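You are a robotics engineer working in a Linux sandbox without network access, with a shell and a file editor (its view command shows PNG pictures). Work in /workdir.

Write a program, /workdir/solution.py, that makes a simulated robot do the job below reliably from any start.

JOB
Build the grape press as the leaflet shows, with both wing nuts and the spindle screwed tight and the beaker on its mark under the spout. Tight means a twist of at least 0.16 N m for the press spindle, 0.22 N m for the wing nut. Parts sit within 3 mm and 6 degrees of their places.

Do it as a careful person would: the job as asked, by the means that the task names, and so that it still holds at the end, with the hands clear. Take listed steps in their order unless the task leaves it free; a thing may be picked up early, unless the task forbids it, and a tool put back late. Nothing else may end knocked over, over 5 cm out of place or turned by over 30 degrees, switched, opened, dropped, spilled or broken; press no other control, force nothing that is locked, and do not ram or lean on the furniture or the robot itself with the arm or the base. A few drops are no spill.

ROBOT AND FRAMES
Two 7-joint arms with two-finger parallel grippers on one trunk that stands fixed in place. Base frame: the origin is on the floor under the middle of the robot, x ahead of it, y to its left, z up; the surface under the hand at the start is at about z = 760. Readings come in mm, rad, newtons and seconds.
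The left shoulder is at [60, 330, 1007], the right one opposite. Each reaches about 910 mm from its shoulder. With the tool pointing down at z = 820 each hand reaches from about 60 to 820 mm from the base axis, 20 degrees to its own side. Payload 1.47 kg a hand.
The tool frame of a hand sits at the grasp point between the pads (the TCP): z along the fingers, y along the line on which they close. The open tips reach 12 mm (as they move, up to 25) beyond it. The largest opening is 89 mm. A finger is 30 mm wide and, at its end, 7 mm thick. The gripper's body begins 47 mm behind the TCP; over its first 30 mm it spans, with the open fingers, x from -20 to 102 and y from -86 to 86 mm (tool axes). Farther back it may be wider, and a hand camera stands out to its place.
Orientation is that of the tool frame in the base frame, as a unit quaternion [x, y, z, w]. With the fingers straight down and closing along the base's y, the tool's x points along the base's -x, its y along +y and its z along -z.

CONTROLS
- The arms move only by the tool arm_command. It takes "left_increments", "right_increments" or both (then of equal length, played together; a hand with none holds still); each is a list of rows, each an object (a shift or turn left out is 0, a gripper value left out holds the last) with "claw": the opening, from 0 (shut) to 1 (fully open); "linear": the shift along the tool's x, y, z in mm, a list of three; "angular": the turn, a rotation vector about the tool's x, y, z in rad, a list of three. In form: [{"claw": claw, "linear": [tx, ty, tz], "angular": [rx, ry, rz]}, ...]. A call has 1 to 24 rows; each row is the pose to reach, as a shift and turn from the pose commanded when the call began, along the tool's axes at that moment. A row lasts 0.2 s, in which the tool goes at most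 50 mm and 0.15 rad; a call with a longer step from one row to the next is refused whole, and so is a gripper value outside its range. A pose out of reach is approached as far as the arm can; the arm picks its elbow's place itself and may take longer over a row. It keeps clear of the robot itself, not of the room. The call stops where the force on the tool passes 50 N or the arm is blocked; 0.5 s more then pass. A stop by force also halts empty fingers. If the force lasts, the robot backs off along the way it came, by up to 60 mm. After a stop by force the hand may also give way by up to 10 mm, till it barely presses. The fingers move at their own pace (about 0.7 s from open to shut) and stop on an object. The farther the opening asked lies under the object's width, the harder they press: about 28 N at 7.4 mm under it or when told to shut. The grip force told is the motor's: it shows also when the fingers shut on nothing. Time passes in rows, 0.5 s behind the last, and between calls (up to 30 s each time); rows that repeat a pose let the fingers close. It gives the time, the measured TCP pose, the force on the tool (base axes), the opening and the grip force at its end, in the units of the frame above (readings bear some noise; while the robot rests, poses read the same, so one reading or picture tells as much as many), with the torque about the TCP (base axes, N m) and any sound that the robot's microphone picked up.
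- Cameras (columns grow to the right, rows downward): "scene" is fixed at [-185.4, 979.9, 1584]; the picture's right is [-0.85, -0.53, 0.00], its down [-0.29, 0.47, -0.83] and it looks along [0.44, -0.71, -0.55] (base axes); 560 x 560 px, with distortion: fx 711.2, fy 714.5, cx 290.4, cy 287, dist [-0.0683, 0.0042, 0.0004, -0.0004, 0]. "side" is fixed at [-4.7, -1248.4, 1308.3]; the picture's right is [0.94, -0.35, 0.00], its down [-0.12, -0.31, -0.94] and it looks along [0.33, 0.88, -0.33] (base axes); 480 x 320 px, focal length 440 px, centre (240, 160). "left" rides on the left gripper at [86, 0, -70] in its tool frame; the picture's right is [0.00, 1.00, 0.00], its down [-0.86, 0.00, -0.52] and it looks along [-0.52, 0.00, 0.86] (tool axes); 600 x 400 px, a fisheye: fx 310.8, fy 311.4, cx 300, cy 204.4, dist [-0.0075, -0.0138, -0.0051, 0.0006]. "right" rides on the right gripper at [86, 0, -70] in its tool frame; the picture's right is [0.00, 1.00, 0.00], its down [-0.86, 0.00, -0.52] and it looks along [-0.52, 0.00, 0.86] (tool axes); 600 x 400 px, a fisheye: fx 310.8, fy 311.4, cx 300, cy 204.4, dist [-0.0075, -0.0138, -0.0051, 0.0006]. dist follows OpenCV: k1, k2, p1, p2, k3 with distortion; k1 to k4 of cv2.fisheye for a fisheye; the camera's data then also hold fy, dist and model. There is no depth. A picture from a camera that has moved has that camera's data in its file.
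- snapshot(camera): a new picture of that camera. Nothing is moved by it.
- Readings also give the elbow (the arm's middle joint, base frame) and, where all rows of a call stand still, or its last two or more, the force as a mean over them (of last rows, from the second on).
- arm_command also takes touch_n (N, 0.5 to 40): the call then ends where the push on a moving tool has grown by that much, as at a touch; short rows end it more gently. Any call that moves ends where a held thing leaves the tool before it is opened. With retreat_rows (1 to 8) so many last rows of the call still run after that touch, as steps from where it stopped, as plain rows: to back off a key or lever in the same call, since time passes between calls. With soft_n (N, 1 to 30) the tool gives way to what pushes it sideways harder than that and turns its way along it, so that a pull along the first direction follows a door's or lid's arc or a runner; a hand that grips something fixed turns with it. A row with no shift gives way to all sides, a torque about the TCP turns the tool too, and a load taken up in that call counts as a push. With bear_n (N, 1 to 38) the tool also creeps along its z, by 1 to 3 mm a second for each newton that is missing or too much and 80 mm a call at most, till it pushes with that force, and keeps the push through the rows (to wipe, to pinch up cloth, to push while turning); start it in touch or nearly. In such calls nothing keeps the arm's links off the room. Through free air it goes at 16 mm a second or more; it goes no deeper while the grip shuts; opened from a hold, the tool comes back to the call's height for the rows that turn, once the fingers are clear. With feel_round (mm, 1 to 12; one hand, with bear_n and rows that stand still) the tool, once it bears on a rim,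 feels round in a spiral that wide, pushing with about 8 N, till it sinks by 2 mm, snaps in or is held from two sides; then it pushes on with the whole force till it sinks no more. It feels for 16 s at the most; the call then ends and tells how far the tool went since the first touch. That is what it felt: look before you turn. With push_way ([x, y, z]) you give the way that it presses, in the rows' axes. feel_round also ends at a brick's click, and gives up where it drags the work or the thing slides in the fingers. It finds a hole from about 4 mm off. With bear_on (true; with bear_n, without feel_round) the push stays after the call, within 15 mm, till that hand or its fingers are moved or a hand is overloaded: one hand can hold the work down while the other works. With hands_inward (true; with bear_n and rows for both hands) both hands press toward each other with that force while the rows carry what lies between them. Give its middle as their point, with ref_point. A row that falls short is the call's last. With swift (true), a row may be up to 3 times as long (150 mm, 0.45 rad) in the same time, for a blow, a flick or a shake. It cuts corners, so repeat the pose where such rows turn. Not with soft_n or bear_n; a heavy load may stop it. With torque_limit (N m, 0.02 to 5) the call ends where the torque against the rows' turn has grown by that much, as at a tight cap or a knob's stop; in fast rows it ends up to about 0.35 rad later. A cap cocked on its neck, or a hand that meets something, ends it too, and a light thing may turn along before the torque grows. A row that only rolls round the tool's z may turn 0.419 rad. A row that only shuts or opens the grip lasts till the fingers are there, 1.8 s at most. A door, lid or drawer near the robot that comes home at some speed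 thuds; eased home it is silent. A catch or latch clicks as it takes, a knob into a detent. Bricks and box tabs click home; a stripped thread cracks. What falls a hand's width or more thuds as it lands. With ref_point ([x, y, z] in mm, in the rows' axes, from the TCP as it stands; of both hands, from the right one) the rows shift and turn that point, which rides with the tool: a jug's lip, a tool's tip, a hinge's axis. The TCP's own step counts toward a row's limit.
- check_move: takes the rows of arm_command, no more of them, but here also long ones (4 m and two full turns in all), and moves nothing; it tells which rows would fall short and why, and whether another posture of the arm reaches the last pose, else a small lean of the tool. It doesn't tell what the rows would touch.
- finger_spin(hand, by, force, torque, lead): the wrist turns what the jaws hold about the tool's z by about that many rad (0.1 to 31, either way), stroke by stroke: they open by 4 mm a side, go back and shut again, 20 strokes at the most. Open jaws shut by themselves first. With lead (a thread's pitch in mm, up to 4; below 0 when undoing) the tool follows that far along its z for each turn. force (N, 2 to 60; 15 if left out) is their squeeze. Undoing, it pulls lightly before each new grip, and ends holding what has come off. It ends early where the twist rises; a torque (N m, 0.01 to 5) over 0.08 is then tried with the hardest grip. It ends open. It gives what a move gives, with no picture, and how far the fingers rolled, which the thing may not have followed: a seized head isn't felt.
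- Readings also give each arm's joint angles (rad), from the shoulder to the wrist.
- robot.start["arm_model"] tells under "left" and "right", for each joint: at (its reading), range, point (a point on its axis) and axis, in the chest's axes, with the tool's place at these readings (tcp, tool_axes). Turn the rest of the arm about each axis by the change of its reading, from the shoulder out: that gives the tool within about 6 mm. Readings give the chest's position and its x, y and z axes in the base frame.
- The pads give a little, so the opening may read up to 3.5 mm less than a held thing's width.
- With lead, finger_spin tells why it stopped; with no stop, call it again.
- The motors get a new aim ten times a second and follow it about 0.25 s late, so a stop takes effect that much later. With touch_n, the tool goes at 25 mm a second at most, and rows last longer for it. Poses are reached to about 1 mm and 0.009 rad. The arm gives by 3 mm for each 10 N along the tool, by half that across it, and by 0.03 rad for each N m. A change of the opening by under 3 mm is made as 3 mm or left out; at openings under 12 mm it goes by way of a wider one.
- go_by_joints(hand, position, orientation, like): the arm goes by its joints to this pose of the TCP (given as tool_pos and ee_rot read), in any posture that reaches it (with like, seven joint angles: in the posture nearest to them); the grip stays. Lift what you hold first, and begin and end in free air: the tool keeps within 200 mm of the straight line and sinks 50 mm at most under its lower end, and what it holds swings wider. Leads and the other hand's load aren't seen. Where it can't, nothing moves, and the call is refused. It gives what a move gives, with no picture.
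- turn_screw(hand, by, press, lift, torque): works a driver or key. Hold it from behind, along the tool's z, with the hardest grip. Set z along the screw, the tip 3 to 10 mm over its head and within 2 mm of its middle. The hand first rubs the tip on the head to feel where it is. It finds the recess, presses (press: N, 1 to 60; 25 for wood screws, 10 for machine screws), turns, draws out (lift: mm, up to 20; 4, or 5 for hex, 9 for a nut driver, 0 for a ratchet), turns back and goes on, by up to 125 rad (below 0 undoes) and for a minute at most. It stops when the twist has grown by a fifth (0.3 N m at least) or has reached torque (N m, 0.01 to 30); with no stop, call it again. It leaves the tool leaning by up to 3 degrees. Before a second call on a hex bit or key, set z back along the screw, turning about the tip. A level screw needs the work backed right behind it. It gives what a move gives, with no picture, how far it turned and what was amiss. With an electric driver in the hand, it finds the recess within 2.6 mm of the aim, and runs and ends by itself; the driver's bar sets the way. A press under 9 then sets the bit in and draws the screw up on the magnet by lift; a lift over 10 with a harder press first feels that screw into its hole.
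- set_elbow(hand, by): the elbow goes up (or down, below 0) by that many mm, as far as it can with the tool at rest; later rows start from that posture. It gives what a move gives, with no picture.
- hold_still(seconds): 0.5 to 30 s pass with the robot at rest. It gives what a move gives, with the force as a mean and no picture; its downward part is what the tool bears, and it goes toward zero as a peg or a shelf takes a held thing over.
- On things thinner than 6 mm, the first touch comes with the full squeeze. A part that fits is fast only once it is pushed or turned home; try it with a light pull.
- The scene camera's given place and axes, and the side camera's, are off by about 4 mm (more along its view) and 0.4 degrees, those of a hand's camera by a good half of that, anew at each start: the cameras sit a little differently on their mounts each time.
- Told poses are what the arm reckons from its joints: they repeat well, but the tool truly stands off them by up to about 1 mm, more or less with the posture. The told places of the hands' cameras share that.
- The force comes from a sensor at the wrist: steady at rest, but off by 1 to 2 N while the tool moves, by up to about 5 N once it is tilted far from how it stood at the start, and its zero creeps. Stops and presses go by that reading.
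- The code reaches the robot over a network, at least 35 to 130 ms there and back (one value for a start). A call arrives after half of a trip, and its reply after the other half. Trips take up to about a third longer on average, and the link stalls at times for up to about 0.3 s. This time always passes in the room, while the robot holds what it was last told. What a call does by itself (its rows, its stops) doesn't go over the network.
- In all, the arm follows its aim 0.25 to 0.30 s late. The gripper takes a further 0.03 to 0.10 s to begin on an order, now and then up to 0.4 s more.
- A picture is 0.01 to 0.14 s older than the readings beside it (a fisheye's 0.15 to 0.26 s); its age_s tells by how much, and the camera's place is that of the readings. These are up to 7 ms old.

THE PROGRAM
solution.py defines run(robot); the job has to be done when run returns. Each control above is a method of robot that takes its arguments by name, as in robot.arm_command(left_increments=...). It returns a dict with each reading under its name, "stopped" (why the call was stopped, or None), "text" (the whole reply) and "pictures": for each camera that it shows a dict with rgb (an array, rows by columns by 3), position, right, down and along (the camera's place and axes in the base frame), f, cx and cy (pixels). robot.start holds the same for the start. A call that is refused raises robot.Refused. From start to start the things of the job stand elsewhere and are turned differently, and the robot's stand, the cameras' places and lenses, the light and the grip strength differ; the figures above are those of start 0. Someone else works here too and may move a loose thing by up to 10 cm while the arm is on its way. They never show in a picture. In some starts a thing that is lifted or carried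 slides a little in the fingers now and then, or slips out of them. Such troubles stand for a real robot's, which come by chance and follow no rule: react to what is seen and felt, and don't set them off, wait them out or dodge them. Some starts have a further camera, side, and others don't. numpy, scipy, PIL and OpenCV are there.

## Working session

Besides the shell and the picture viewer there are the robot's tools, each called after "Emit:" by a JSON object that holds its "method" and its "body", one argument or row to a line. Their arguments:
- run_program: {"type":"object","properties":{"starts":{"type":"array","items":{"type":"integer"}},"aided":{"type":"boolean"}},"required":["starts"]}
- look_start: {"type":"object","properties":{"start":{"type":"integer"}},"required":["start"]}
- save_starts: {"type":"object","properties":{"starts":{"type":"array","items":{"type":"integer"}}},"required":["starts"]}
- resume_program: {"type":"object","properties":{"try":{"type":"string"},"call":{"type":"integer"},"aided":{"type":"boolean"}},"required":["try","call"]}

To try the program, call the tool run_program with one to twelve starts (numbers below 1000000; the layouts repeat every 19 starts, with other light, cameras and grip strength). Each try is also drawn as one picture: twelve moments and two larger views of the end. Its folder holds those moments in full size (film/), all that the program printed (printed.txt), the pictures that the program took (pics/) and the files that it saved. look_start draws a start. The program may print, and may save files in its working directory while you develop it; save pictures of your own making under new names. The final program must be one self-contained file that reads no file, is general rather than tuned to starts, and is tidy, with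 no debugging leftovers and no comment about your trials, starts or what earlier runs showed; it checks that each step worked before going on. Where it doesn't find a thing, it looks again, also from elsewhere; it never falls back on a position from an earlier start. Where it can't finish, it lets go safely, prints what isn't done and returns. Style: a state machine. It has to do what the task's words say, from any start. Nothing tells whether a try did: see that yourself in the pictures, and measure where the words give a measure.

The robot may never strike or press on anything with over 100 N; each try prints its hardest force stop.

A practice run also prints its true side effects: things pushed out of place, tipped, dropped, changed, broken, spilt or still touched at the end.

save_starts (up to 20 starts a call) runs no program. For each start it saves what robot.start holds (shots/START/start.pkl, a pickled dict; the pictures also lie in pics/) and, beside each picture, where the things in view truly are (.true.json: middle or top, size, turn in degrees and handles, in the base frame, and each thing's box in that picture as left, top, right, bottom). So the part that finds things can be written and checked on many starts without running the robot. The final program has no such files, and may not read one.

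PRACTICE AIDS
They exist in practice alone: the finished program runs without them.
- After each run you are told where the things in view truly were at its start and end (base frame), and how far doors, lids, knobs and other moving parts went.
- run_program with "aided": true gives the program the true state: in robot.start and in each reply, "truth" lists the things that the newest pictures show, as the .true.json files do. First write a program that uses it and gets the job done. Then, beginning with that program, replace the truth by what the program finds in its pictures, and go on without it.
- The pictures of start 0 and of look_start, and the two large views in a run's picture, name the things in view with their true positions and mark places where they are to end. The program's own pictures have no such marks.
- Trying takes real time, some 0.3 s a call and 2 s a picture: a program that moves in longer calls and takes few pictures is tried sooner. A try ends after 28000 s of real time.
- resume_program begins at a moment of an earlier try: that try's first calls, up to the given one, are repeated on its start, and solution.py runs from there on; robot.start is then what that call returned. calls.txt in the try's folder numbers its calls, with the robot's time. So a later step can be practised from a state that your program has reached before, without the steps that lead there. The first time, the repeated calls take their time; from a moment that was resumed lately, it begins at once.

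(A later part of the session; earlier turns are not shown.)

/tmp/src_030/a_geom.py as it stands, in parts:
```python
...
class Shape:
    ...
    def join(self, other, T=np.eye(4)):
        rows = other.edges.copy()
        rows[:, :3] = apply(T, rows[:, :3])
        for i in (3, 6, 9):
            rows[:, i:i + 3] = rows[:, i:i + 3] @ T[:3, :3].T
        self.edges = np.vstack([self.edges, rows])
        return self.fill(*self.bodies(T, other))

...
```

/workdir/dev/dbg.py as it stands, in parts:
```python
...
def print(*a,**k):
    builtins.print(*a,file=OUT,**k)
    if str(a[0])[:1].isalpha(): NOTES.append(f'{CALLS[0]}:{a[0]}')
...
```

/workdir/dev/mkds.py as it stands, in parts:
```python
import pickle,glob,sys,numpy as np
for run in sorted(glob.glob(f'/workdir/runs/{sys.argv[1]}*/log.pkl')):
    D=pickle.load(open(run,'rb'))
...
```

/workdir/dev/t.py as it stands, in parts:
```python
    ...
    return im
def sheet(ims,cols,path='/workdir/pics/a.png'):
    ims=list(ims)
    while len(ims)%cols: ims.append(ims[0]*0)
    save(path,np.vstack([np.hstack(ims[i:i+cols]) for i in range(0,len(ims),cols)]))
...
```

Emit:
{"method": "run_program", "body": {
  "starts": [119,120,121,122,123,124,125,126,127,128,129,130]
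}}

```text
start 119: the program ran to its end; ended at 1311 s after 769 calls; force stops 0; side effects: none; picture: runs/030_start119/film.png
truly, at the start (base frame, mm): grape press base middle [489.0, -132.0, 862.0], turned -92.0 degrees; oak stave middle [382.0, 288.0, 808.0], turned -93.0 degrees; oak stave middle [380.0, 237.0, 808.0], turned -93.0 degrees; oak stave middle [377.0, 185.0, 808.0], turned -93.0 degrees; oak stave middle [375.0, 133.0, 808.0], turned -93.0 degrees; oak stave middle [372.0, 81.0, 808.0], turned -93.0 degrees; oak stave middle [437.0, 286.0, 808.0], turned -93.0 degrees; oak stave middle [435.0, 234.0, 808.0], turned -93.0 degrees; oak stave middle [432.0, 182.0, 808.0], turned -93.0 degrees; oak stave middle [429.0, 130.0, 808.0], turned -93.0 degrees; oak stave middle [427.0, 78.0, 808.0], turned -93.0 degrees; pressing plunger middle [593.0, 257.0, 808.0], turned 98.0 degrees; press yoke middle [492.0, 179.0, 779.0], turned -93.0 degrees; lower hoop middle [426.0, -381.0, 778.0], turned -89.0 degrees; top ring middle [582.0, -378.0, 779.0], turned -89.0 degrees; juice beaker middle [551.0, -563.0, 785.0], turned -28.0 degrees
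truly, at the end (base frame, mm): grape press base middle [490.0, -131.0, 862.0], turned -92.0 degrees; oak stave middle [464.0, -131.0, 856.0], turned 88.0 degrees; oak stave middle [476.0, -98.0, 856.0], turned -128.0 degrees; oak stave middle [505.0, -79.0, 856.0], turned 16.0 degrees; oak stave middle [540.0, -80.0, 856.0], turned -20.0 degrees; oak stave middle [567.0, -101.0, 856.0], turned -57.0 degrees; oak stave middle [473.0, -164.0, 856.0], turned 123.0 degrees; oak stave middle [501.0, -185.0, 856.0], turned 160.0 degrees; oak stave middle [536.0, -186.0, 856.0], turned 16.0 degrees; oak stave middle [564.0, -167.0, 856.0], turned 52.0 degrees; oak stave middle [576.0, -135.0, 856.0], turned -92.0 degrees; pressing plunger middle [520.0, -134.0, 872.0], turned 95.0 degrees; press yoke middle [520.0, -133.0, 941.0], turned 88.0 degrees; lower hoop middle [520.0, -132.0, 842.0], turned -2.0 degrees; top ring middle [521.0, -134.0, 887.0], turned 177.0 degrees; juice beaker middle [403.0, -127.0, 790.0], turned 38.0 degrees
spindle, approach: it is not where it was
spindle, grasp: the fingers met something
The grape press is built.

start 120: the program ran to its end; ended at 1508 s after 876 calls; force stops 0; side effects: none; picture: runs/030_start120/film.png
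truly, at the start (base frame, mm): grape press base middle [485.0, -52.0, 862.0], turned -91.0 degrees; oak stave middle [378.0, 324.0, 808.0], turned -90.0 degrees; oak stave middle [378.0, 272.0, 808.0], turned -90.0 degrees; oak stave middle [378.0, 220.0, 808.0], turned -90.0 degrees; oak stave middle [378.0, 168.0, 808.0], turned -90.0 degrees; oak stave middle [378.0, 116.0, 808.0], turned -90.0 degrees; oak stave middle [433.0, 324.0, 808.0], turned -90.0 degrees; oak stave middle [433.0, 272.0, 808.0], turned -90.0 degrees; oak stave middle [433.0, 220.0, 808.0], turned -90.0 degrees; oak stave middle [433.0, 168.0, 808.0], turned -90.0 degrees; oak stave middle [433.0, 116.0, 808.0], turned -90.0 degrees; pressing plunger middle [622.0, 332.0, 808.0], turned 174.0 degrees; press yoke middle [493.0, 220.0, 779.0], turned -90.0 degrees; lower hoop middle [425.0, -322.0, 778.0], turned -90.0 degrees; top ring middle [581.0, -322.0, 779.0], turned -90.0 degrees; juice beaker middle [588.0, -461.0, 790.0], turned -90.0 degrees
truly, at the end (base frame, mm): grape press base middle [484.0, -52.0, 862.0], turned -91.0 degrees; oak stave middle [459.0, -51.0, 856.0], turned 89.0 degrees; oak stave middle [470.0, -19.0, 856.0], turned -127.0 degrees; oak stave middle [498.0, 1.0, 856.0], turned 17.0 degrees; oak stave middle [533.0, 1.0, 856.0], turned -19.0 degrees; oak stave middle [560.0, -20.0, 856.0], turned -55.0 degrees; oak stave middle [469.0, -84.0, 856.0], turned 125.0 degrees; oak stave middle [496.0, -105.0, 856.0], turned 161.0 degrees; oak stave middle [531.0, -106.0, 856.0], turned 17.0 degrees; oak stave middle [559.0, -86.0, 856.0], turned 53.0 degrees; oak stave middle [570.0, -53.0, 856.0], turned -91.0 degrees; pressing plunger middle [514.0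, -53.0, 872.0], turned 177.0 degrees; press yoke middle [514.0, -53.0, 941.0], turned -91.0 degrees; lower hoop middle [516.0, -52.0, 842.0], turned 179.0 degrees; top ring middle [513.0, -53.0, 887.0], turned 179.0 degrees; juice beaker middle [397.0, -50.0, 790.0], turned 149.0 degrees
spindle, check: it does not sit right
The grape press is built.

start 121: the program ran to its end; ended at 1572 s after 872 calls; force stops 0; side effects: none; picture: runs/030_start121/film.png
truly, at the start (base frame, mm): grape press base middle [450.0, -28.0, 862.0], turned -87.0 degrees; oak stave middle [328.0, 374.0, 808.0], turned -90.0 degrees; oak stave middle [328.0, 322.0, 808.0], turned -90.0 degrees; oak stave middle [328.0, 270.0, 808.0], turned -90.0 degrees; oak stave middle [328.0, 218.0, 808.0], turned -90.0 degrees; oak stave middle [328.0, 166.0, 808.0], turned -90.0 degrees; oak stave middle [383.0, 374.0, 808.0], turned -90.0 degrees; oak stave middle [383.0, 322.0, 808.0], turned -90.0 degrees; oak stave middle [383.0, 270.0, 808.0], turned -90.0 degrees; oak stave middle [383.0, 218.0, 808.0], turned -90.0 degrees; oak stave middle [383.0, 166.0, 808.0], turned -90.0 degrees; pressing plunger middle [543.0, 340.0, 808.0], turned -90.0 degrees; press yoke middle [443.0, 270.0, 779.0], turned -90.0 degrees; lower hoop middle [375.0, -272.0, 778.0], turned -90.0 degrees; top ring middle [531.0, -272.0, 779.0], turned -90.0 degrees; juice beaker middle [537.0, -428.0, 790.0], turned 22.0 degrees
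truly, at the end (base frame, mm): grape press base middle [450.0, -28.0, 862.0], turned -87.0 degrees; oak stave middle [424.0, -29.0, 856.0], turned 93.0 degrees; oak stave middle [433.0, 4.0, 856.0], turned -123.0 degrees; oak stave middle [460.0, 26.0, 856.0], turned 21.0 degrees; oak stave middle [495.0, 28.0, 856.0], turned -15.0 degrees; oak stave middle [523.0, 10.0, 856.0], turned -51.0 degrees; oak stave middle [437.0, -62.0, 856.0], turned -51.0 degrees; oak stave middle [466.0, -80.0, 856.0], turned 165.0 degrees; oak stave middle [501.0, -78.0, 856.0], turned 22.0 degrees; oak stave middle [528.0, -56.0, 856.0], turned 57.0 degrees; oak stave middle [536.0, -23.0, 856.0], turned -87.0 degrees; pressing plunger middle [480.0, -26.0, 872.0], turned -86.0 degrees; press yoke middle [481.0, -27.0, 941.0], turned -87.0 degrees; lower hoop middle [481.0, -26.0, 842.0], turned -177.0 degrees; top ring middle [480.0, -27.0, 887.0], turned -177.0 degrees; juice beaker middle [363.0, -33.0, 790.0], turned -70.0 degrees
wing nut, seat: it has left the fingers
spindle, check: it does not sit right
The grape press is built.

start 122: the program ran to its end; ended at 1397 s after 805 calls; force stops 0; side effects: none; picture: runs/030_start122/film.png
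truly, at the start (base frame, mm): grape press base middle [513.0, -178.0, 862.0], turned -94.0 degrees; oak stave middle [378.0, 224.0, 808.0], turned -90.0 degrees; oak stave middle [378.0, 172.0, 808.0], turned -90.0 degrees; oak stave middle [378.0, 120.0, 808.0], turned -90.0 degrees; oak stave middle [378.0, 68.0, 808.0], turned -90.0 degrees; oak stave middle [378.0, 16.0, 808.0], turned -90.0 degrees; oak stave middle [433.0, 224.0, 808.0], turned -90.0 degrees; oak stave middle [433.0, 172.0, 808.0], turned -90.0 degrees; oak stave middle [433.0, 120.0, 808.0], turned -90.0 degrees; oak stave middle [433.0, 68.0, 808.0], turned -90.0 degrees; oak stave middle [433.0, 16.0, 808.0], turned -90.0 degrees; pressing plunger middle [593.0, 190.0, 808.0], turned -90.0 degrees; press yoke middle [493.0, 120.0, 779.0], turned -90.0 degrees; lower hoop middle [425.0, -422.0, 778.0], turned -90.0 degrees; top ring middle [581.0, -422.0, 779.0], turned -90.0 degrees; juice beaker middle [588.0, -561.0, 790.0], turned -90.0 degrees
truly, at the end (base frame, mm): grape press base middle [513.0, -178.0, 862.0], turned -94.0 degrees; oak stave middle [488.0, -177.0, 856.0], turned 86.0 degrees; oak stave middle [501.0, -144.0, 856.0], turned -130.0 degrees; oak stave middle [530.0, -126.0, 856.0], turned 14.0 degrees; oak stave middle [564.0, -128.0, 856.0], turned -22.0 degrees; oak stave middle [591.0, -151.0, 856.0], turned -58.0 degrees; oak stave middle [496.0, -210.0, 856.0], turned 122.0 degrees; oak stave middle [522.0, -232.0, 856.0], turned 158.0 degrees; oak stave middle [557.0, -234.0, 856.0], turned 14.0 degrees; oak stave middle [586.0, -216.0, 856.0], turned 50.0 degrees; oak stave middle [599.0, -184.0, 856.0], turned -94.0 degrees; pressing plunger middle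 [545.0, -182.0, 872.0], turned -67.0 degrees; press yoke middle [544.0, -181.0, 941.0], turned -94.0 degrees; lower hoop middle [544.0, -180.0, 842.0], turned -4.0 degrees; top ring middle [544.0, -181.0, 887.0], turned 175.0 degrees; juice beaker middle [425.0, -171.0, 790.0], turned 174.0 degrees
wing nut, approach: it is not where it was
The grape press is built.

start 123: the program ran to its end; ended at 1461 s after 847 calls; force stops 0; side effects: none; picture: runs/030_start123/film.png
truly, at the start (base frame, mm): grape press base middle [423.0, -70.0, 862.0], turned -90.0 degrees; oak stave middle [273.0, 326.0, 808.0], turned -90.0 degrees; oak stave middle [273.0, 274.0, 808.0], turned -90.0 degrees; oak stave middle [273.0, 222.0, 808.0], turned -90.0 degrees; oak stave middle [273.0, 170.0, 808.0], turned -90.0 degrees; oak stave middle [273.0, 118.0, 808.0], turned -90.0 degrees; oak stave middle [328.0, 326.0, 808.0], turned -90.0 degrees; oak stave middle [328.0, 274.0, 808.0], turned -90.0 degrees; oak stave middle [328.0, 222.0, 808.0], turned -90.0 degrees; oak stave middle [328.0, 170.0, 808.0], turned -90.0 degrees; oak stave middle [328.0, 118.0, 808.0], turned -90.0 degrees; pressing plunger middle [513.0, 277.0, 808.0], turned 102.0 degrees; press yoke middle [388.0, 222.0, 779.0], turned -90.0 degrees; lower hoop middle [276.0, -329.0, 778.0], turned 70.0 degrees; top ring middle [486.0, -337.0, 779.0], turned -89.0 degrees; juice beaker middle [476.0, -493.0, 790.0], turned -177.0 degrees
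truly, at the end (base frame, mm): grape press base middle [423.0, -70.0, 862.0], turned -90.0 degrees; oak stave middle [397.0, -70.0, 856.0], turned 90.0 degrees; oak stave middle [408.0, -37.0, 856.0], turned -126.0 degrees; oak stave middle [436.0, -17.0, 856.0], turned 18.0 degrees; oak stave middle [471.0, -17.0, 856.0], turned -18.0 degrees; oak stave middle [498.0, -37.0, 856.0], turned -55.0 degrees; oak stave middle [408.0, -103.0, 856.0], turned 126.0 degrees; oak stave middle [436.0, -123.0, 856.0], turned 162.0 degrees; oak stave middle [470.0, -123.0, 856.0], turned 18.0 degrees; oak stave middle [498.0, -103.0, 856.0], turned 54.0 degrees; oak stave middle [509.0, -70.0, 856.0], turned -90.0 degrees; pressing plunger middle [452.0, -71.0, 872.0], turned 102.0 degrees; press yoke middle [453.0, -70.0, 941.0], turned -90.0 degrees; lower hoop middle [453.0, -69.0, 842.0], turned 0.0 degrees; top ring middle [453.0, -68.0, 887.0], turned 179.0 degrees; juice beaker middle [335.0, -69.0, 790.0], turned 93.0 degrees
The grape press is built.

start 124: the program ran to its end; ended at 1448 s after 804 calls; force stops 0; side effects: none; picture: runs/030_start124/film.png
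truly, at the start (base frame, mm): grape press base middle [446.0, -164.0, 862.0], turned -89.0 degrees; oak stave middle [327.0, 223.0, 808.0], turned -90.0 degrees; oak stave middle [327.0, 171.0, 808.0], turned -90.0 degrees; oak stave middle [328.0, 119.0, 808.0], turned -90.0 degrees; oak stave middle [328.0, 67.0, 808.0], turned -90.0 degrees; oak stave middle [328.0, 15.0, 808.0], turned -90.0 degrees; oak stave middle [382.0, 223.0, 808.0], turned -90.0 degrees; oak stave middle [382.0, 171.0, 808.0], turned -90.0 degrees; oak stave middle [383.0, 119.0, 808.0], turned -90.0 degrees; oak stave middle [383.0, 67.0, 808.0], turned -90.0 degrees; oak stave middle [383.0, 15.0, 808.0], turned -90.0 degrees; pressing plunger middle [557.0, 172.0, 808.0], turned 147.0 degrees; press yoke middle [443.0, 119.0, 779.0], turned -90.0 degrees; lower hoop middle [374.0, -425.0, 778.0], turned -89.0 degrees; top ring middle [530.0, -421.0, 779.0], turned -89.0 degrees; juice beaker middle [476.0, -549.0, 790.0], turned -3.0 degrees
truly, at the end (base frame, mm): grape press base middle [447.0, -164.0, 862.0], turned -90.0 degrees; oak stave middle [421.0, -165.0, 856.0], turned 90.0 degrees; oak stave middle [431.0, -131.0, 856.0], turned -126.0 degrees; oak stave middle [459.0, -111.0, 856.0], turned 19.0 degrees; oak stave middle [493.0, -110.0, 856.0], turned -18.0 degrees; oak stave middle [522.0, -130.0, 856.0], turned -53.0 degrees; oak stave middle [432.0, -198.0, 856.0], turned 126.0 degrees; oak stave middle [460.0, -217.0, 856.0], turned 162.0 degrees; oak stave middle [495.0, -217.0, 856.0], turned 18.0 degrees; oak stave middle [522.0, -196.0, 856.0], turned 54.0 degrees; oak stave middle [533.0, -163.0, 856.0], turned -89.0 degrees; pressing plunger middle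 [477.0, -165.0, 872.0], turned 148.0 degrees; press yoke middle [477.0, -165.0, 941.0], turned -90.0 degrees; lower hoop middle [476.0, -165.0, 842.0], turned -180.0 degrees; top ring middle [477.0, -165.0, 887.0], turned 180.0 degrees; juice beaker middle [359.0, -164.0, 790.0], turned -65.0 degrees
The grape press is built.

start 125: the program ran to its end; ended at 1602 s after 883 calls; force stops 0; side effects: none; picture: runs/030_start125/film.png
truly, at the start (base frame, mm): grape press base middle [523.0, -120.0, 862.0], turned -90.0 degrees; oak stave middle [378.0, 274.0, 808.0], turned -90.0 degrees; oak stave middle [378.0, 222.0, 808.0], turned -90.0 degrees; oak stave middle [378.0, 170.0, 808.0], turned -90.0 degrees; oak stave middle [378.0, 118.0, 808.0], turned -90.0 degrees; oak stave middle [378.0, 66.0, 808.0], turned -90.0 degrees; oak stave middle [433.0, 274.0, 808.0], turned -90.0 degrees; oak stave middle [433.0, 222.0, 808.0], turned -90.0 degrees; oak stave middle [433.0, 170.0, 808.0], turned -90.0 degrees; oak stave middle [433.0, 118.0, 808.0], turned -90.0 degrees; oak stave middle [433.0, 66.0, 808.0], turned -90.0 degrees; pressing plunger middle [593.0, 240.0, 808.0], turned -90.0 degrees; press yoke middle [473.0, 126.0, 779.0], turned -94.0 degrees; lower hoop middle [386.0, -361.0, 778.0], turned -12.0 degrees; top ring middle [579.0, -395.0, 779.0], turned -93.0 degrees; juice beaker middle [614.0, -565.0, 783.0], turned -69.0 degrees
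truly, at the end (base frame, mm): grape press base middle [523.0, -121.0, 862.0], turned -90.0 degrees; oak stave middle [498.0, -120.0, 856.0], turned 89.0 degrees; oak stave middle [509.0, -88.0, 856.0], turned -126.0 degrees; oak stave middle [537.0, -68.0, 856.0], turned 18.0 degrees; oak stave middle [571.0, -68.0, 856.0], turned -18.0 degrees; oak stave middle [599.0, -89.0, 856.0], turned -55.0 degrees; oak stave middle [508.0, -153.0, 856.0], turned 126.0 degrees; oak stave middle [536.0, -174.0, 856.0], turned 161.0 degrees; oak stave middle [570.0, -174.0, 856.0], turned 18.0 degrees; oak stave middle [598.0, -155.0, 856.0], turned 53.0 degrees; oak stave middle [610.0, -121.0, 856.0], turned -91.0 degrees; pressing plunger middle [554.0, -123.0, 872.0], turned 8.0 degrees; press yoke middle [554.0, -121.0, 941.0], turned -91.0 degrees; lower hoop middle [554.0, -121.0, 842.0], turned 180.0 degrees; top ring middle [554.0, -123.0, 887.0], turned -2.0 degrees; juice beaker middle [436.0, -120.0, 790.0], turned -9.0 degrees
wing nut, check_home: it is tight before it is down
wing nut, transport: the right arm was stopped on its way
wing nut, transport: the left arm was stopped on its way
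spindle, approach: it is not where it was
The grape press is built.

start 126: the program ran to its end; ended at 1514 s after 829 calls; force stops 0; side effects: none; picture: runs/030_start126/film.png
truly, at the start (base frame, mm): grape press base middle [480.0, -205.0, 862.0], turned -92.0 degrees; oak stave middle [378.0, 174.0, 808.0], turned -90.0 degrees; oak stave middle [378.0, 122.0, 808.0], turned -90.0 degrees; oak stave middle [378.0, 70.0, 808.0], turned -90.0 degrees; oak stave middle [378.0, 18.0, 808.0], turned -90.0 degrees; oak stave middle [378.0, -34.0, 808.0], turned -90.0 degrees; oak stave middle [433.0, 174.0, 808.0], turned -90.0 degrees; oak stave middle [433.0, 122.0, 808.0], turned -90.0 degrees; oak stave middle [433.0, 70.0, 808.0], turned -90.0 degrees; oak stave middle [433.0, 18.0, 808.0], turned -90.0 degrees; oak stave middle [433.0, -34.0, 808.0], turned -90.0 degrees; pressing plunger middle [593.0, 112.0, 808.0], turned -15.0 degrees; press yoke middle [493.0, 70.0, 779.0], turned -90.0 degrees; lower hoop middle [425.0, -472.0, 778.0], turned -90.0 degrees; top ring middle [581.0, -472.0, 779.0], turned -90.0 degrees; juice beaker middle [533.0, -659.0, 784.0], turned -6.0 degrees
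truly, at the end (base frame, mm): grape press base middle [481.0, -205.0, 862.0], turned -92.0 degrees; oak stave middle [455.0, -204.0, 856.0], turned 88.0 degrees; oak stave middle [467.0, -171.0, 856.0], turned -128.0 degrees; oak stave middle [496.0, -152.0, 856.0], turned 16.0 degrees; oak stave middle [530.0, -153.0, 856.0], turned -20.0 degrees; oak stave middle [557.0, -174.0, 856.0], turned -56.0 degrees; oak stave middle [465.0, -237.0, 856.0], turned 124.0 degrees; oak stave middle [492.0, -258.0, 856.0], turned 160.0 degrees; oak stave middle [526.0, -259.0, 856.0], turned 16.0 degrees; oak stave middle [555.0, -240.0, 856.0], turned 52.0 degrees; oak stave middle [566.0, -207.0, 856.0], turned -92.0 degrees; pressing plunger middle [511.0, -205.0, 872.0], turned 45.0 degrees; press yoke middle [511.0, -205.0, 941.0], turned -92.0 degrees; lower hoop middle [511.0, -206.0, 842.0], turned -2.0 degrees; top ring middle [512.0, -206.0, 887.0], turned 177.0 degrees; juice beaker middle [394.0, -203.0, 790.0], turned 61.0 degrees
The grape press is built.

start 127: the program ran to its end; ended at 2493 s after 1035 calls; force stops 0; side effects: none; picture: runs/030_start127/film.png
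truly, at the start (base frame, mm): grape press base middle [423.0, -120.0, 862.0], turned -90.0 degrees; oak stave middle [278.0, 274.0, 808.0], turned -90.0 degrees; oak stave middle [278.0, 222.0, 808.0], turned -90.0 degrees; oak stave middle [278.0, 170.0, 808.0], turned -90.0 degrees; oak stave middle [278.0, 118.0, 808.0], turned -90.0 degrees; oak stave middle [278.0, 66.0, 808.0], turned -90.0 degrees; oak stave middle [333.0, 274.0, 808.0], turned -90.0 degrees; oak stave middle [333.0, 222.0, 808.0], turned -90.0 degrees; oak stave middle [333.0, 170.0, 808.0], turned -90.0 degrees; oak stave middle [333.0, 118.0, 808.0], turned -90.0 degrees; oak stave middle [333.0, 66.0, 808.0], turned -90.0 degrees; pressing plunger middle [493.0, 240.0, 808.0], turned -90.0 degrees; press yoke middle [393.0, 170.0, 779.0], turned -90.0 degrees; lower hoop middle [325.0, -372.0, 778.0], turned -90.0 degrees; top ring middle [481.0, -372.0, 779.0], turned -90.0 degrees; juice beaker middle [488.0, -511.0, 790.0], turned -90.0 degrees
truly, at the end (base frame, mm): grape press base middle [423.0, -121.0, 862.0], turned -90.0 degrees; oak stave middle [408.0, -154.0, 856.0], turned -54.0 degrees; oak stave middle [435.0, -174.0, 856.0], turned 162.0 degrees; oak stave middle [255.0, 100.0, 784.0], turned 149.0 degrees; oak stave middle [498.0, -154.0, 856.0], turned 54.0 degrees; oak stave middle [498.0, -88.0, 856.0], turned -54.0 degrees; oak stave middle [408.0, -87.0, 856.0], turned -126.0 degrees; oak stave middle [436.0, -68.0, 856.0], turned 18.0 degrees; oak stave middle [470.0, -174.0, 856.0], turned 17.0 degrees; oak stave middle [471.0, -67.0, 856.0], turned -18.0 degrees; oak stave middle [509.0, -121.0, 856.0], turned -90.0 degrees; pressing plunger middle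 [474.0, 213.0, 808.0], turned -93.0 degrees; press yoke middle [372.0, 147.0, 779.0], turned -92.0 degrees; lower hoop middle [325.0, -372.0, 778.0], turned -90.0 degrees; top ring middle [481.0, -372.0, 779.0], turned -90.0 degrees; juice beaker middle [488.0, -511.0, 790.0], turned -90.0 degrees
stave, transport: the right arm was stopped on its way
stave, seat: it does not go in
stave, approach: it is not where it was
stave, approach: it is not where it was
stave, approach: it is not where it was
stave, grasp: it has left the fingers
stave, find: it is nowhere to be seen
stave, approach: it is not where it was
stave, find: it is nowhere to be seen
stave, grasp: it is caught on something
Not done: stave, lower hoop, top ring, plunger, yoke, wing nut, wing nut, spindle, beaker

start 128: the program ran to its end; ended at 1279 s after 750 calls; force stops 0; side effects: none; picture: runs/030_start128/film.png
truly, at the start (base frame, mm): grape press base middle [416.0, -80.0, 862.0], turned -87.0 degrees; oak stave middle [278.0, 324.0, 808.0], turned -90.0 degrees; oak stave middle [278.0, 272.0, 808.0], turned -90.0 degrees; oak stave middle [278.0, 220.0, 808.0], turned -90.0 degrees; oak stave middle [278.0, 168.0, 808.0], turned -90.0 degrees; oak stave middle [278.0, 116.0, 808.0], turned -90.0 degrees; oak stave middle [333.0, 324.0, 808.0], turned -90.0 degrees; oak stave middle [333.0, 272.0, 808.0], turned -90.0 degrees; oak stave middle [333.0, 220.0, 808.0], turned -90.0 degrees; oak stave middle [333.0, 168.0, 808.0], turned -90.0 degrees; oak stave middle [333.0, 116.0, 808.0], turned -90.0 degrees; pressing plunger middle [491.0, 323.0, 808.0], turned -143.0 degrees; press yoke middle [393.0, 220.0, 779.0], turned -90.0 degrees; lower hoop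 middle [325.0, -322.0, 778.0], turned -90.0 degrees; top ring middle [481.0, -322.0, 779.0], turned -90.0 degrees; juice beaker middle [430.0, -510.0, 784.0], turned -171.0 degrees
truly, at the end (base frame, mm): grape press base middle [415.0, -81.0, 862.0], turned -87.0 degrees; oak stave middle [389.0, -83.0, 856.0], turned 92.0 degrees; oak stave middle [399.0, -49.0, 856.0], turned -123.0 degrees; oak stave middle [425.0, -28.0, 856.0], turned -159.0 degrees; oak stave middle [459.0, -26.0, 856.0], turned -15.0 degrees; oak stave middle [488.0, -45.0, 856.0], turned -51.0 degrees; oak stave middle [401.0, -114.0, 856.0], turned 129.0 degrees; oak stave middle [430.0, -134.0, 856.0], turned 165.0 degrees; oak stave middle [464.0, -132.0, 856.0], turned 21.0 degrees; oak stave middle [492.0, -111.0, 856.0], turned 57.0 degrees; oak stave middle [501.0, -77.0, 856.0], turned -87.0 degrees; pressing plunger middle [445.0, -81.0, 872.0], turned -145.0 degrees; press yoke middle [445.0, -81.0, 941.0], turned -87.0 degrees; lower hoop middle [445.0, -80.0, 842.0], turned -177.0 degrees; top ring middle [445.0, -81.0, 887.0], turned -178.0 degrees; juice beaker middle [328.0, -86.0, 790.0], turned -128.0 degrees
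stave, transport: the right arm was stopped on its way
The grape press is built.

start 129: the program ran to its end; ended at 1250 s after 734 calls; force stops 0; side effects: none; picture: runs/030_start129/film.png
truly, at the start (base frame, mm): grape press base middle [523.0, -123.0, 862.0], turned -82.0 degrees; oak stave middle [378.0, 274.0, 808.0], turned -90.0 degrees; oak stave middle [378.0, 222.0, 808.0], turned -90.0 degrees; oak stave middle [378.0, 170.0, 808.0], turned -90.0 degrees; oak stave middle [378.0, 118.0, 808.0], turned -90.0 degrees; oak stave middle [378.0, 66.0, 808.0], turned -90.0 degrees; oak stave middle [433.0, 274.0, 808.0], turned -90.0 degrees; oak stave middle [433.0, 222.0, 808.0], turned -90.0 degrees; oak stave middle [433.0, 170.0, 808.0], turned -90.0 degrees; oak stave middle [433.0, 118.0, 808.0], turned -90.0 degrees; oak stave middle [433.0, 66.0, 808.0], turned -90.0 degrees; pressing plunger middle [597.0, 271.0, 808.0], turned -94.0 degrees; press yoke middle [493.0, 170.0, 779.0], turned -90.0 degrees; lower hoop middle [425.0, -372.0, 778.0], turned -90.0 degrees; top ring middle [581.0, -372.0, 779.0], turned -90.0 degrees; juice beaker middle [539.0, -563.0, 783.0], turned 99.0 degrees
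truly, at the end (base frame, mm): grape press base middle [522.0, -124.0, 862.0], turned -83.0 degrees; oak stave middle [497.0, -127.0, 856.0], turned 97.0 degrees; oak stave middle [503.0, -93.0, 856.0], turned -118.0 degrees; oak stave middle [528.0, -69.0, 856.0], turned 25.0 degrees; oak stave middle [562.0, -65.0, 856.0], turned -11.0 degrees; oak stave middle [593.0, -81.0, 856.0], turned -47.0 degrees; oak stave middle [512.0, -158.0, 856.0], turned 133.0 degrees; oak stave middle [542.0, -174.0, 856.0], turned 169.0 degrees; oak stave middle [577.0, -170.0, 856.0], turned 25.0 degrees; oak stave middle [601.0, -147.0, 856.0], turned 61.0 degrees; oak stave middle [608.0, -112.0, 856.0], turned -83.0 degrees; pressing plunger middle [553.0, -121.0, 872.0], turned -175.0 degrees; press yoke middle [552.0, -121.0, 941.0], turned -83.0 degrees; lower hoop middle [553.0, -120.0, 842.0], turned 7.0 degrees; top ring middle [552.0, -121.0, 887.0], turned 7.0 degrees; juice beaker middle [436.0, -135.0, 790.0], turned -180.0 degrees
The grape press is built.

start 130: the program ran to its end; ended at 1399 s after 618 calls; force stops 0; side effects: none; picture: runs/030_start130/film.png
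truly, at the start (base frame, mm): grape press base middle [418.0, -24.0, 862.0], turned -87.0 degrees; oak stave middle [274.0, 366.0, 808.0], turned -88.0 degrees; oak stave middle [276.0, 314.0, 808.0], turned -88.0 degrees; oak stave middle [278.0, 262.0, 808.0], turned -88.0 degrees; oak stave middle [280.0, 210.0, 808.0], turned -88.0 degrees; oak stave middle [282.0, 158.0, 808.0], turned -88.0 degrees; oak stave middle [329.0, 368.0, 808.0], turned -88.0 degrees; oak stave middle [331.0, 316.0, 808.0], turned -88.0 degrees; oak stave middle [333.0, 264.0, 808.0], turned -88.0 degrees; oak stave middle [335.0, 212.0, 808.0], turned -88.0 degrees; oak stave middle [337.0, 160.0, 808.0], turned -88.0 degrees; pressing plunger middle [495.0, 370.0, 808.0], turned 89.0 degrees; press yoke middle [393.0, 267.0, 779.0], turned -88.0 degrees; lower hoop middle [325.0, -272.0, 778.0], turned -90.0 degrees; top ring middle [481.0, -272.0, 779.0], turned -90.0 degrees; juice beaker middle [497.0, -469.0, 778.0], turned -42.0 degrees
truly, at the end (base frame, mm): grape press base middle [418.0, -24.0, 862.0], turned -87.0 degrees; oak stave middle [393.0, -26.0, 856.0], turned 93.0 degrees; oak stave middle [401.0, 8.0, 856.0], turned -123.0 degrees; oak stave middle [428.0, 30.0, 856.0], turned 21.0 degrees; oak stave middle [462.0, 32.0, 856.0], turned -15.0 degrees; oak stave middle [492.0, 13.0, 856.0], turned -51.0 degrees; oak stave middle [405.0, -58.0, 856.0], turned 130.0 degrees; oak stave middle [434.0, -76.0, 856.0], turned 165.0 degrees; oak stave middle [468.0, -75.0, 856.0], turned 22.0 degrees; oak stave middle [495.0, -53.0, 856.0], turned 57.0 degrees; oak stave middle [504.0, -19.0, 856.0], turned -87.0 degrees; pressing plunger middle [449.0, -23.0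, 872.0], turned 89.0 degrees; press yoke middle [369.0, 189.0, 780.0], turned -91.0 degrees; lower hoop middle [448.0, -23.0, 842.0], turned 3.0 degrees; top ring middle [449.0, -22.0, 887.0], turned -177.0 degrees; juice beaker middle [497.0, -469.0, 778.0], turned -42.0 degrees
yoke, transport: the right arm was stopped on its way
yoke, plan: no grip fits in
yoke, plan: no grip fits in
yoke, plan: no grip fits in
yoke, plan: no grip fits in
yoke, plan: no grip fits in
yoke, plan: no grip fits in
yoke, plan: no grip fits in
yoke, plan: no grip fits in
yoke, plan: no grip fits in
yoke, plan: no grip fits in
yoke, plan: no grip fits in
yoke, plan: no grip fits in
yoke, plan: no grip fits in
Not done: yoke, wing nut, wing nut, spindle, beaker
```

View /workdir/runs/030_start127/film.png

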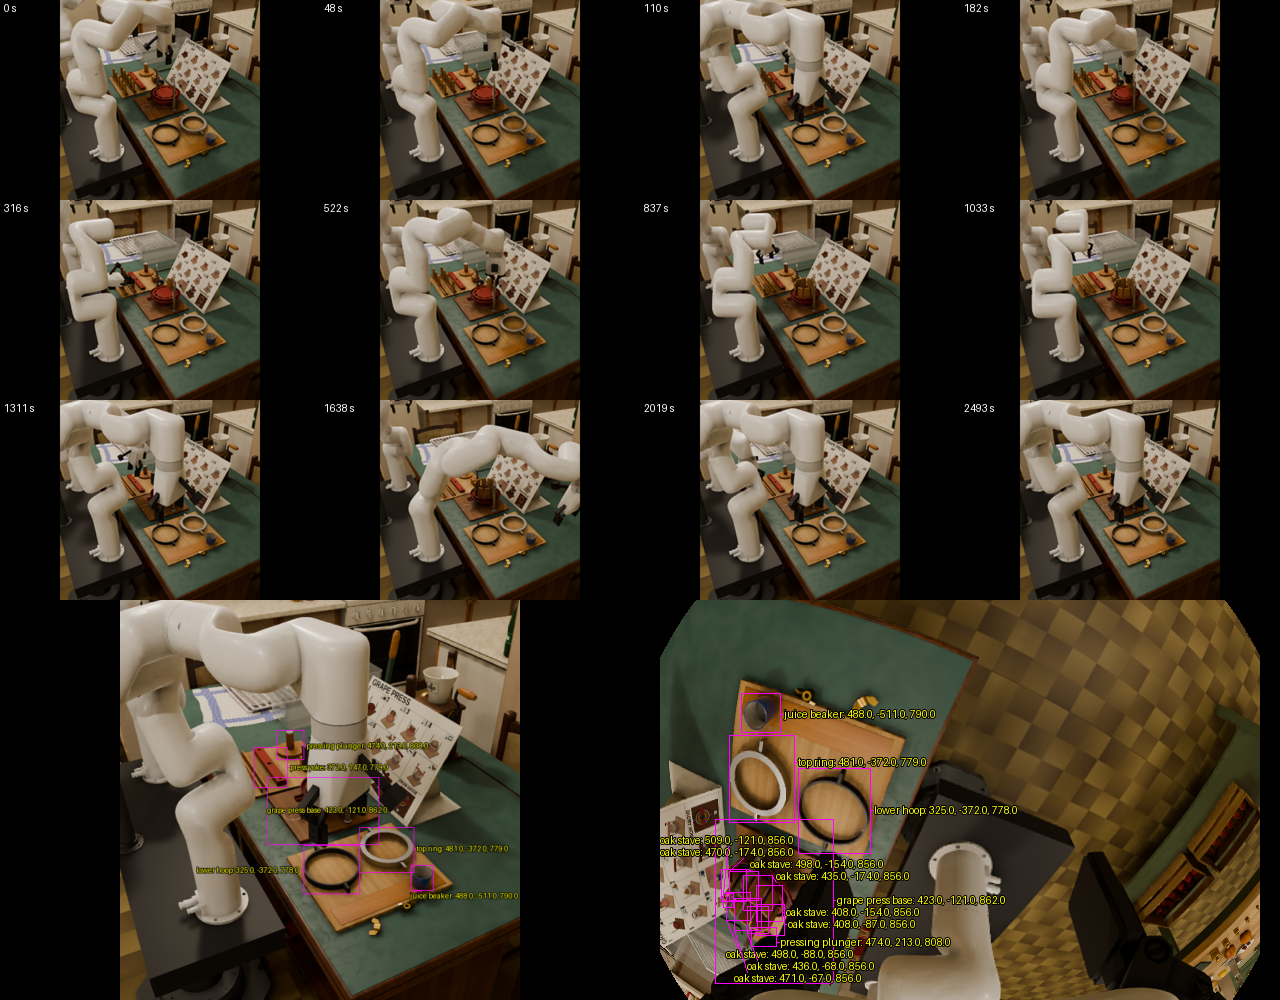

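View /workdir/runs/030_start130/film.png

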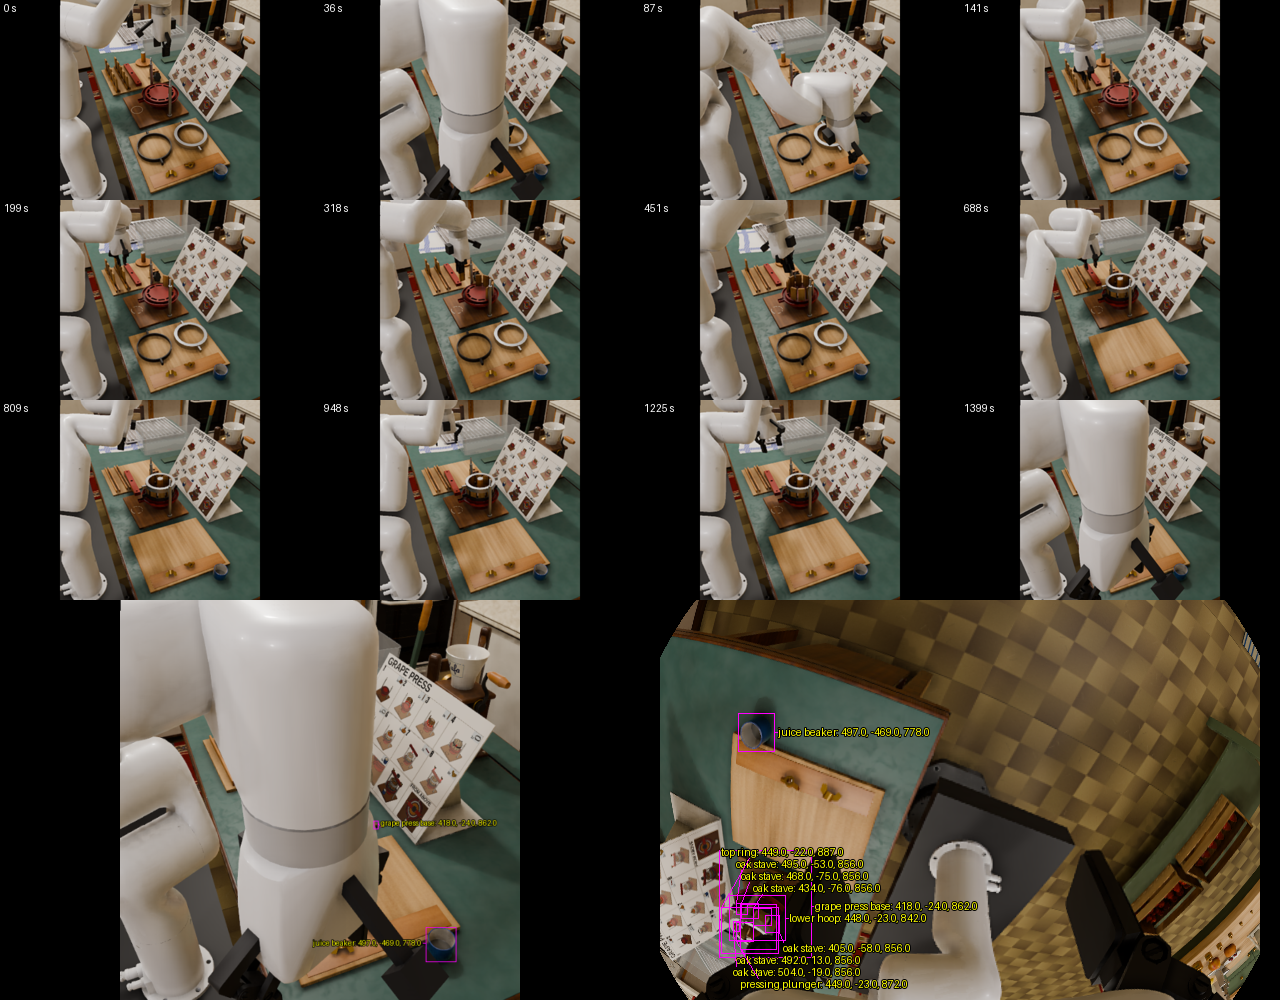

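```bash
cd /workdir; ls runs/030_start127 runs/030_start127/film; ls runs/030_start127/pics | head -5; ls runs/030_start127/pics | wc -l; cat runs/030_start127/pics/$(ls runs/030_start127/pics | grep json | tail -1); head -c 600 runs/030_start127/printed.txt
```

```text
runs/030_start127:
calls.txt
film
film.png
pics
printed.txt
solution.py

runs/030_start127/film:
00_0s.png
01_48s.png
02_110s.png
03_182s.png
04_316s.png
05_522s.png
06_837s.png
07_1033s.png
08_1311s.png
09_1638s.png
10_2019s.png
11_2493s.png
000_left.json
000_left.png
000_right.json
000_right.png
000_scene.json
484
{"position": [602.2, -304.3, 995.4], "right": [-0.046, -0.9989, -0.0024], "down": [-0.9371, 0.0424, 0.3466], "along": [-0.3461, 0.0182, -0.938], "f": 310.8, "cx": 300.0, "cy": 204.4, "fy": 311.4, "dist": [-0.0075, -0.0138, -0.0051, 0.0006], "model": "fisheye", "age_s": 0.237}stave, transport: the right arm was stopped on its way
stave, seat: it does not go in
stave, approach: it is not where it was
stave, approach: it is not where it was
stave, approach: it is not where it was
stave, grasp: it has left the fingers
stave, find: it is nowhere to be seen
stave, approach: it is not where it was
stave, find: it is nowhere to be seen
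stave, grasp: it is caught on something
Not done: stave, lower hoop, top ring, plunger, yoke, wing nut, wing nut, spindle, beaker
```

```bash
cd /workdir; cat > dev/cs.py <<'E'
# cs.py RUN first last step [cols] : contact sheet of a run's hand pictures
import sys,glob,cv2,json,numpy as np,os
run=glob.glob(f'/workdir/runs/{sys.argv[1]}*')[0]; fs=sorted(glob.glob(run+'/pics/*.png'),key=lambda f:int(os.path.basename(f).split('_')[0]))
fs=[f for f in fs if not os.path.basename(f).startswith('000')]
if len(sys.argv)==2: print(len(fs),' '.join(os.path.basename(f)[:-4] for f in fs)); sys.exit()
idx=[int(x) for x in sys.argv[2].split(',')] if ',' in sys.argv[2] else range(*map(int,sys.argv[2].split(':')))
cols=int(sys.argv[3]) if len(sys.argv)>3 else 5; w=1800//cols; ims=[]
for i in idx:
    if i>=len(fs): break
    im=cv2.imread(fs[i]); im=(255*(im/255.)**0.75).astype(np.uint8); im=cv2.resize(im,(w,w*2//3),interpolation=cv2.INTER_AREA if w<600 else cv2.INTER_CUBIC)
    cv2.putText(im,f'{i} {os.path.basename(fs[i])[:-4]}',(4,16),0,0.55,(255,255,255),2); ims.append(im)
while len(ims)%cols: ims.append(ims[0]*0)
cv2.imwrite('/workdir/pics/a.png',np.vstack([np.hstack(ims[i:i+cols]) for i in range(0,len(ims),cols)]))
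E
python3 dev/cs.py 030_start127 | cut -c1-300; python3 dev/cs.py 030_start127 20:104:2 7
```

```text
238 008_right 012_right 020_left 023_left 027_left 030_left 038_right 042_right 045_right 049_right 052_right 056_right 060_right 064_right 067_right 071_right 078_left 081_left 085_left 088_left 097_right 107_right 116_right 121_right 130_right 138_right 143_right 157_right 161_right 164_right 168_
```

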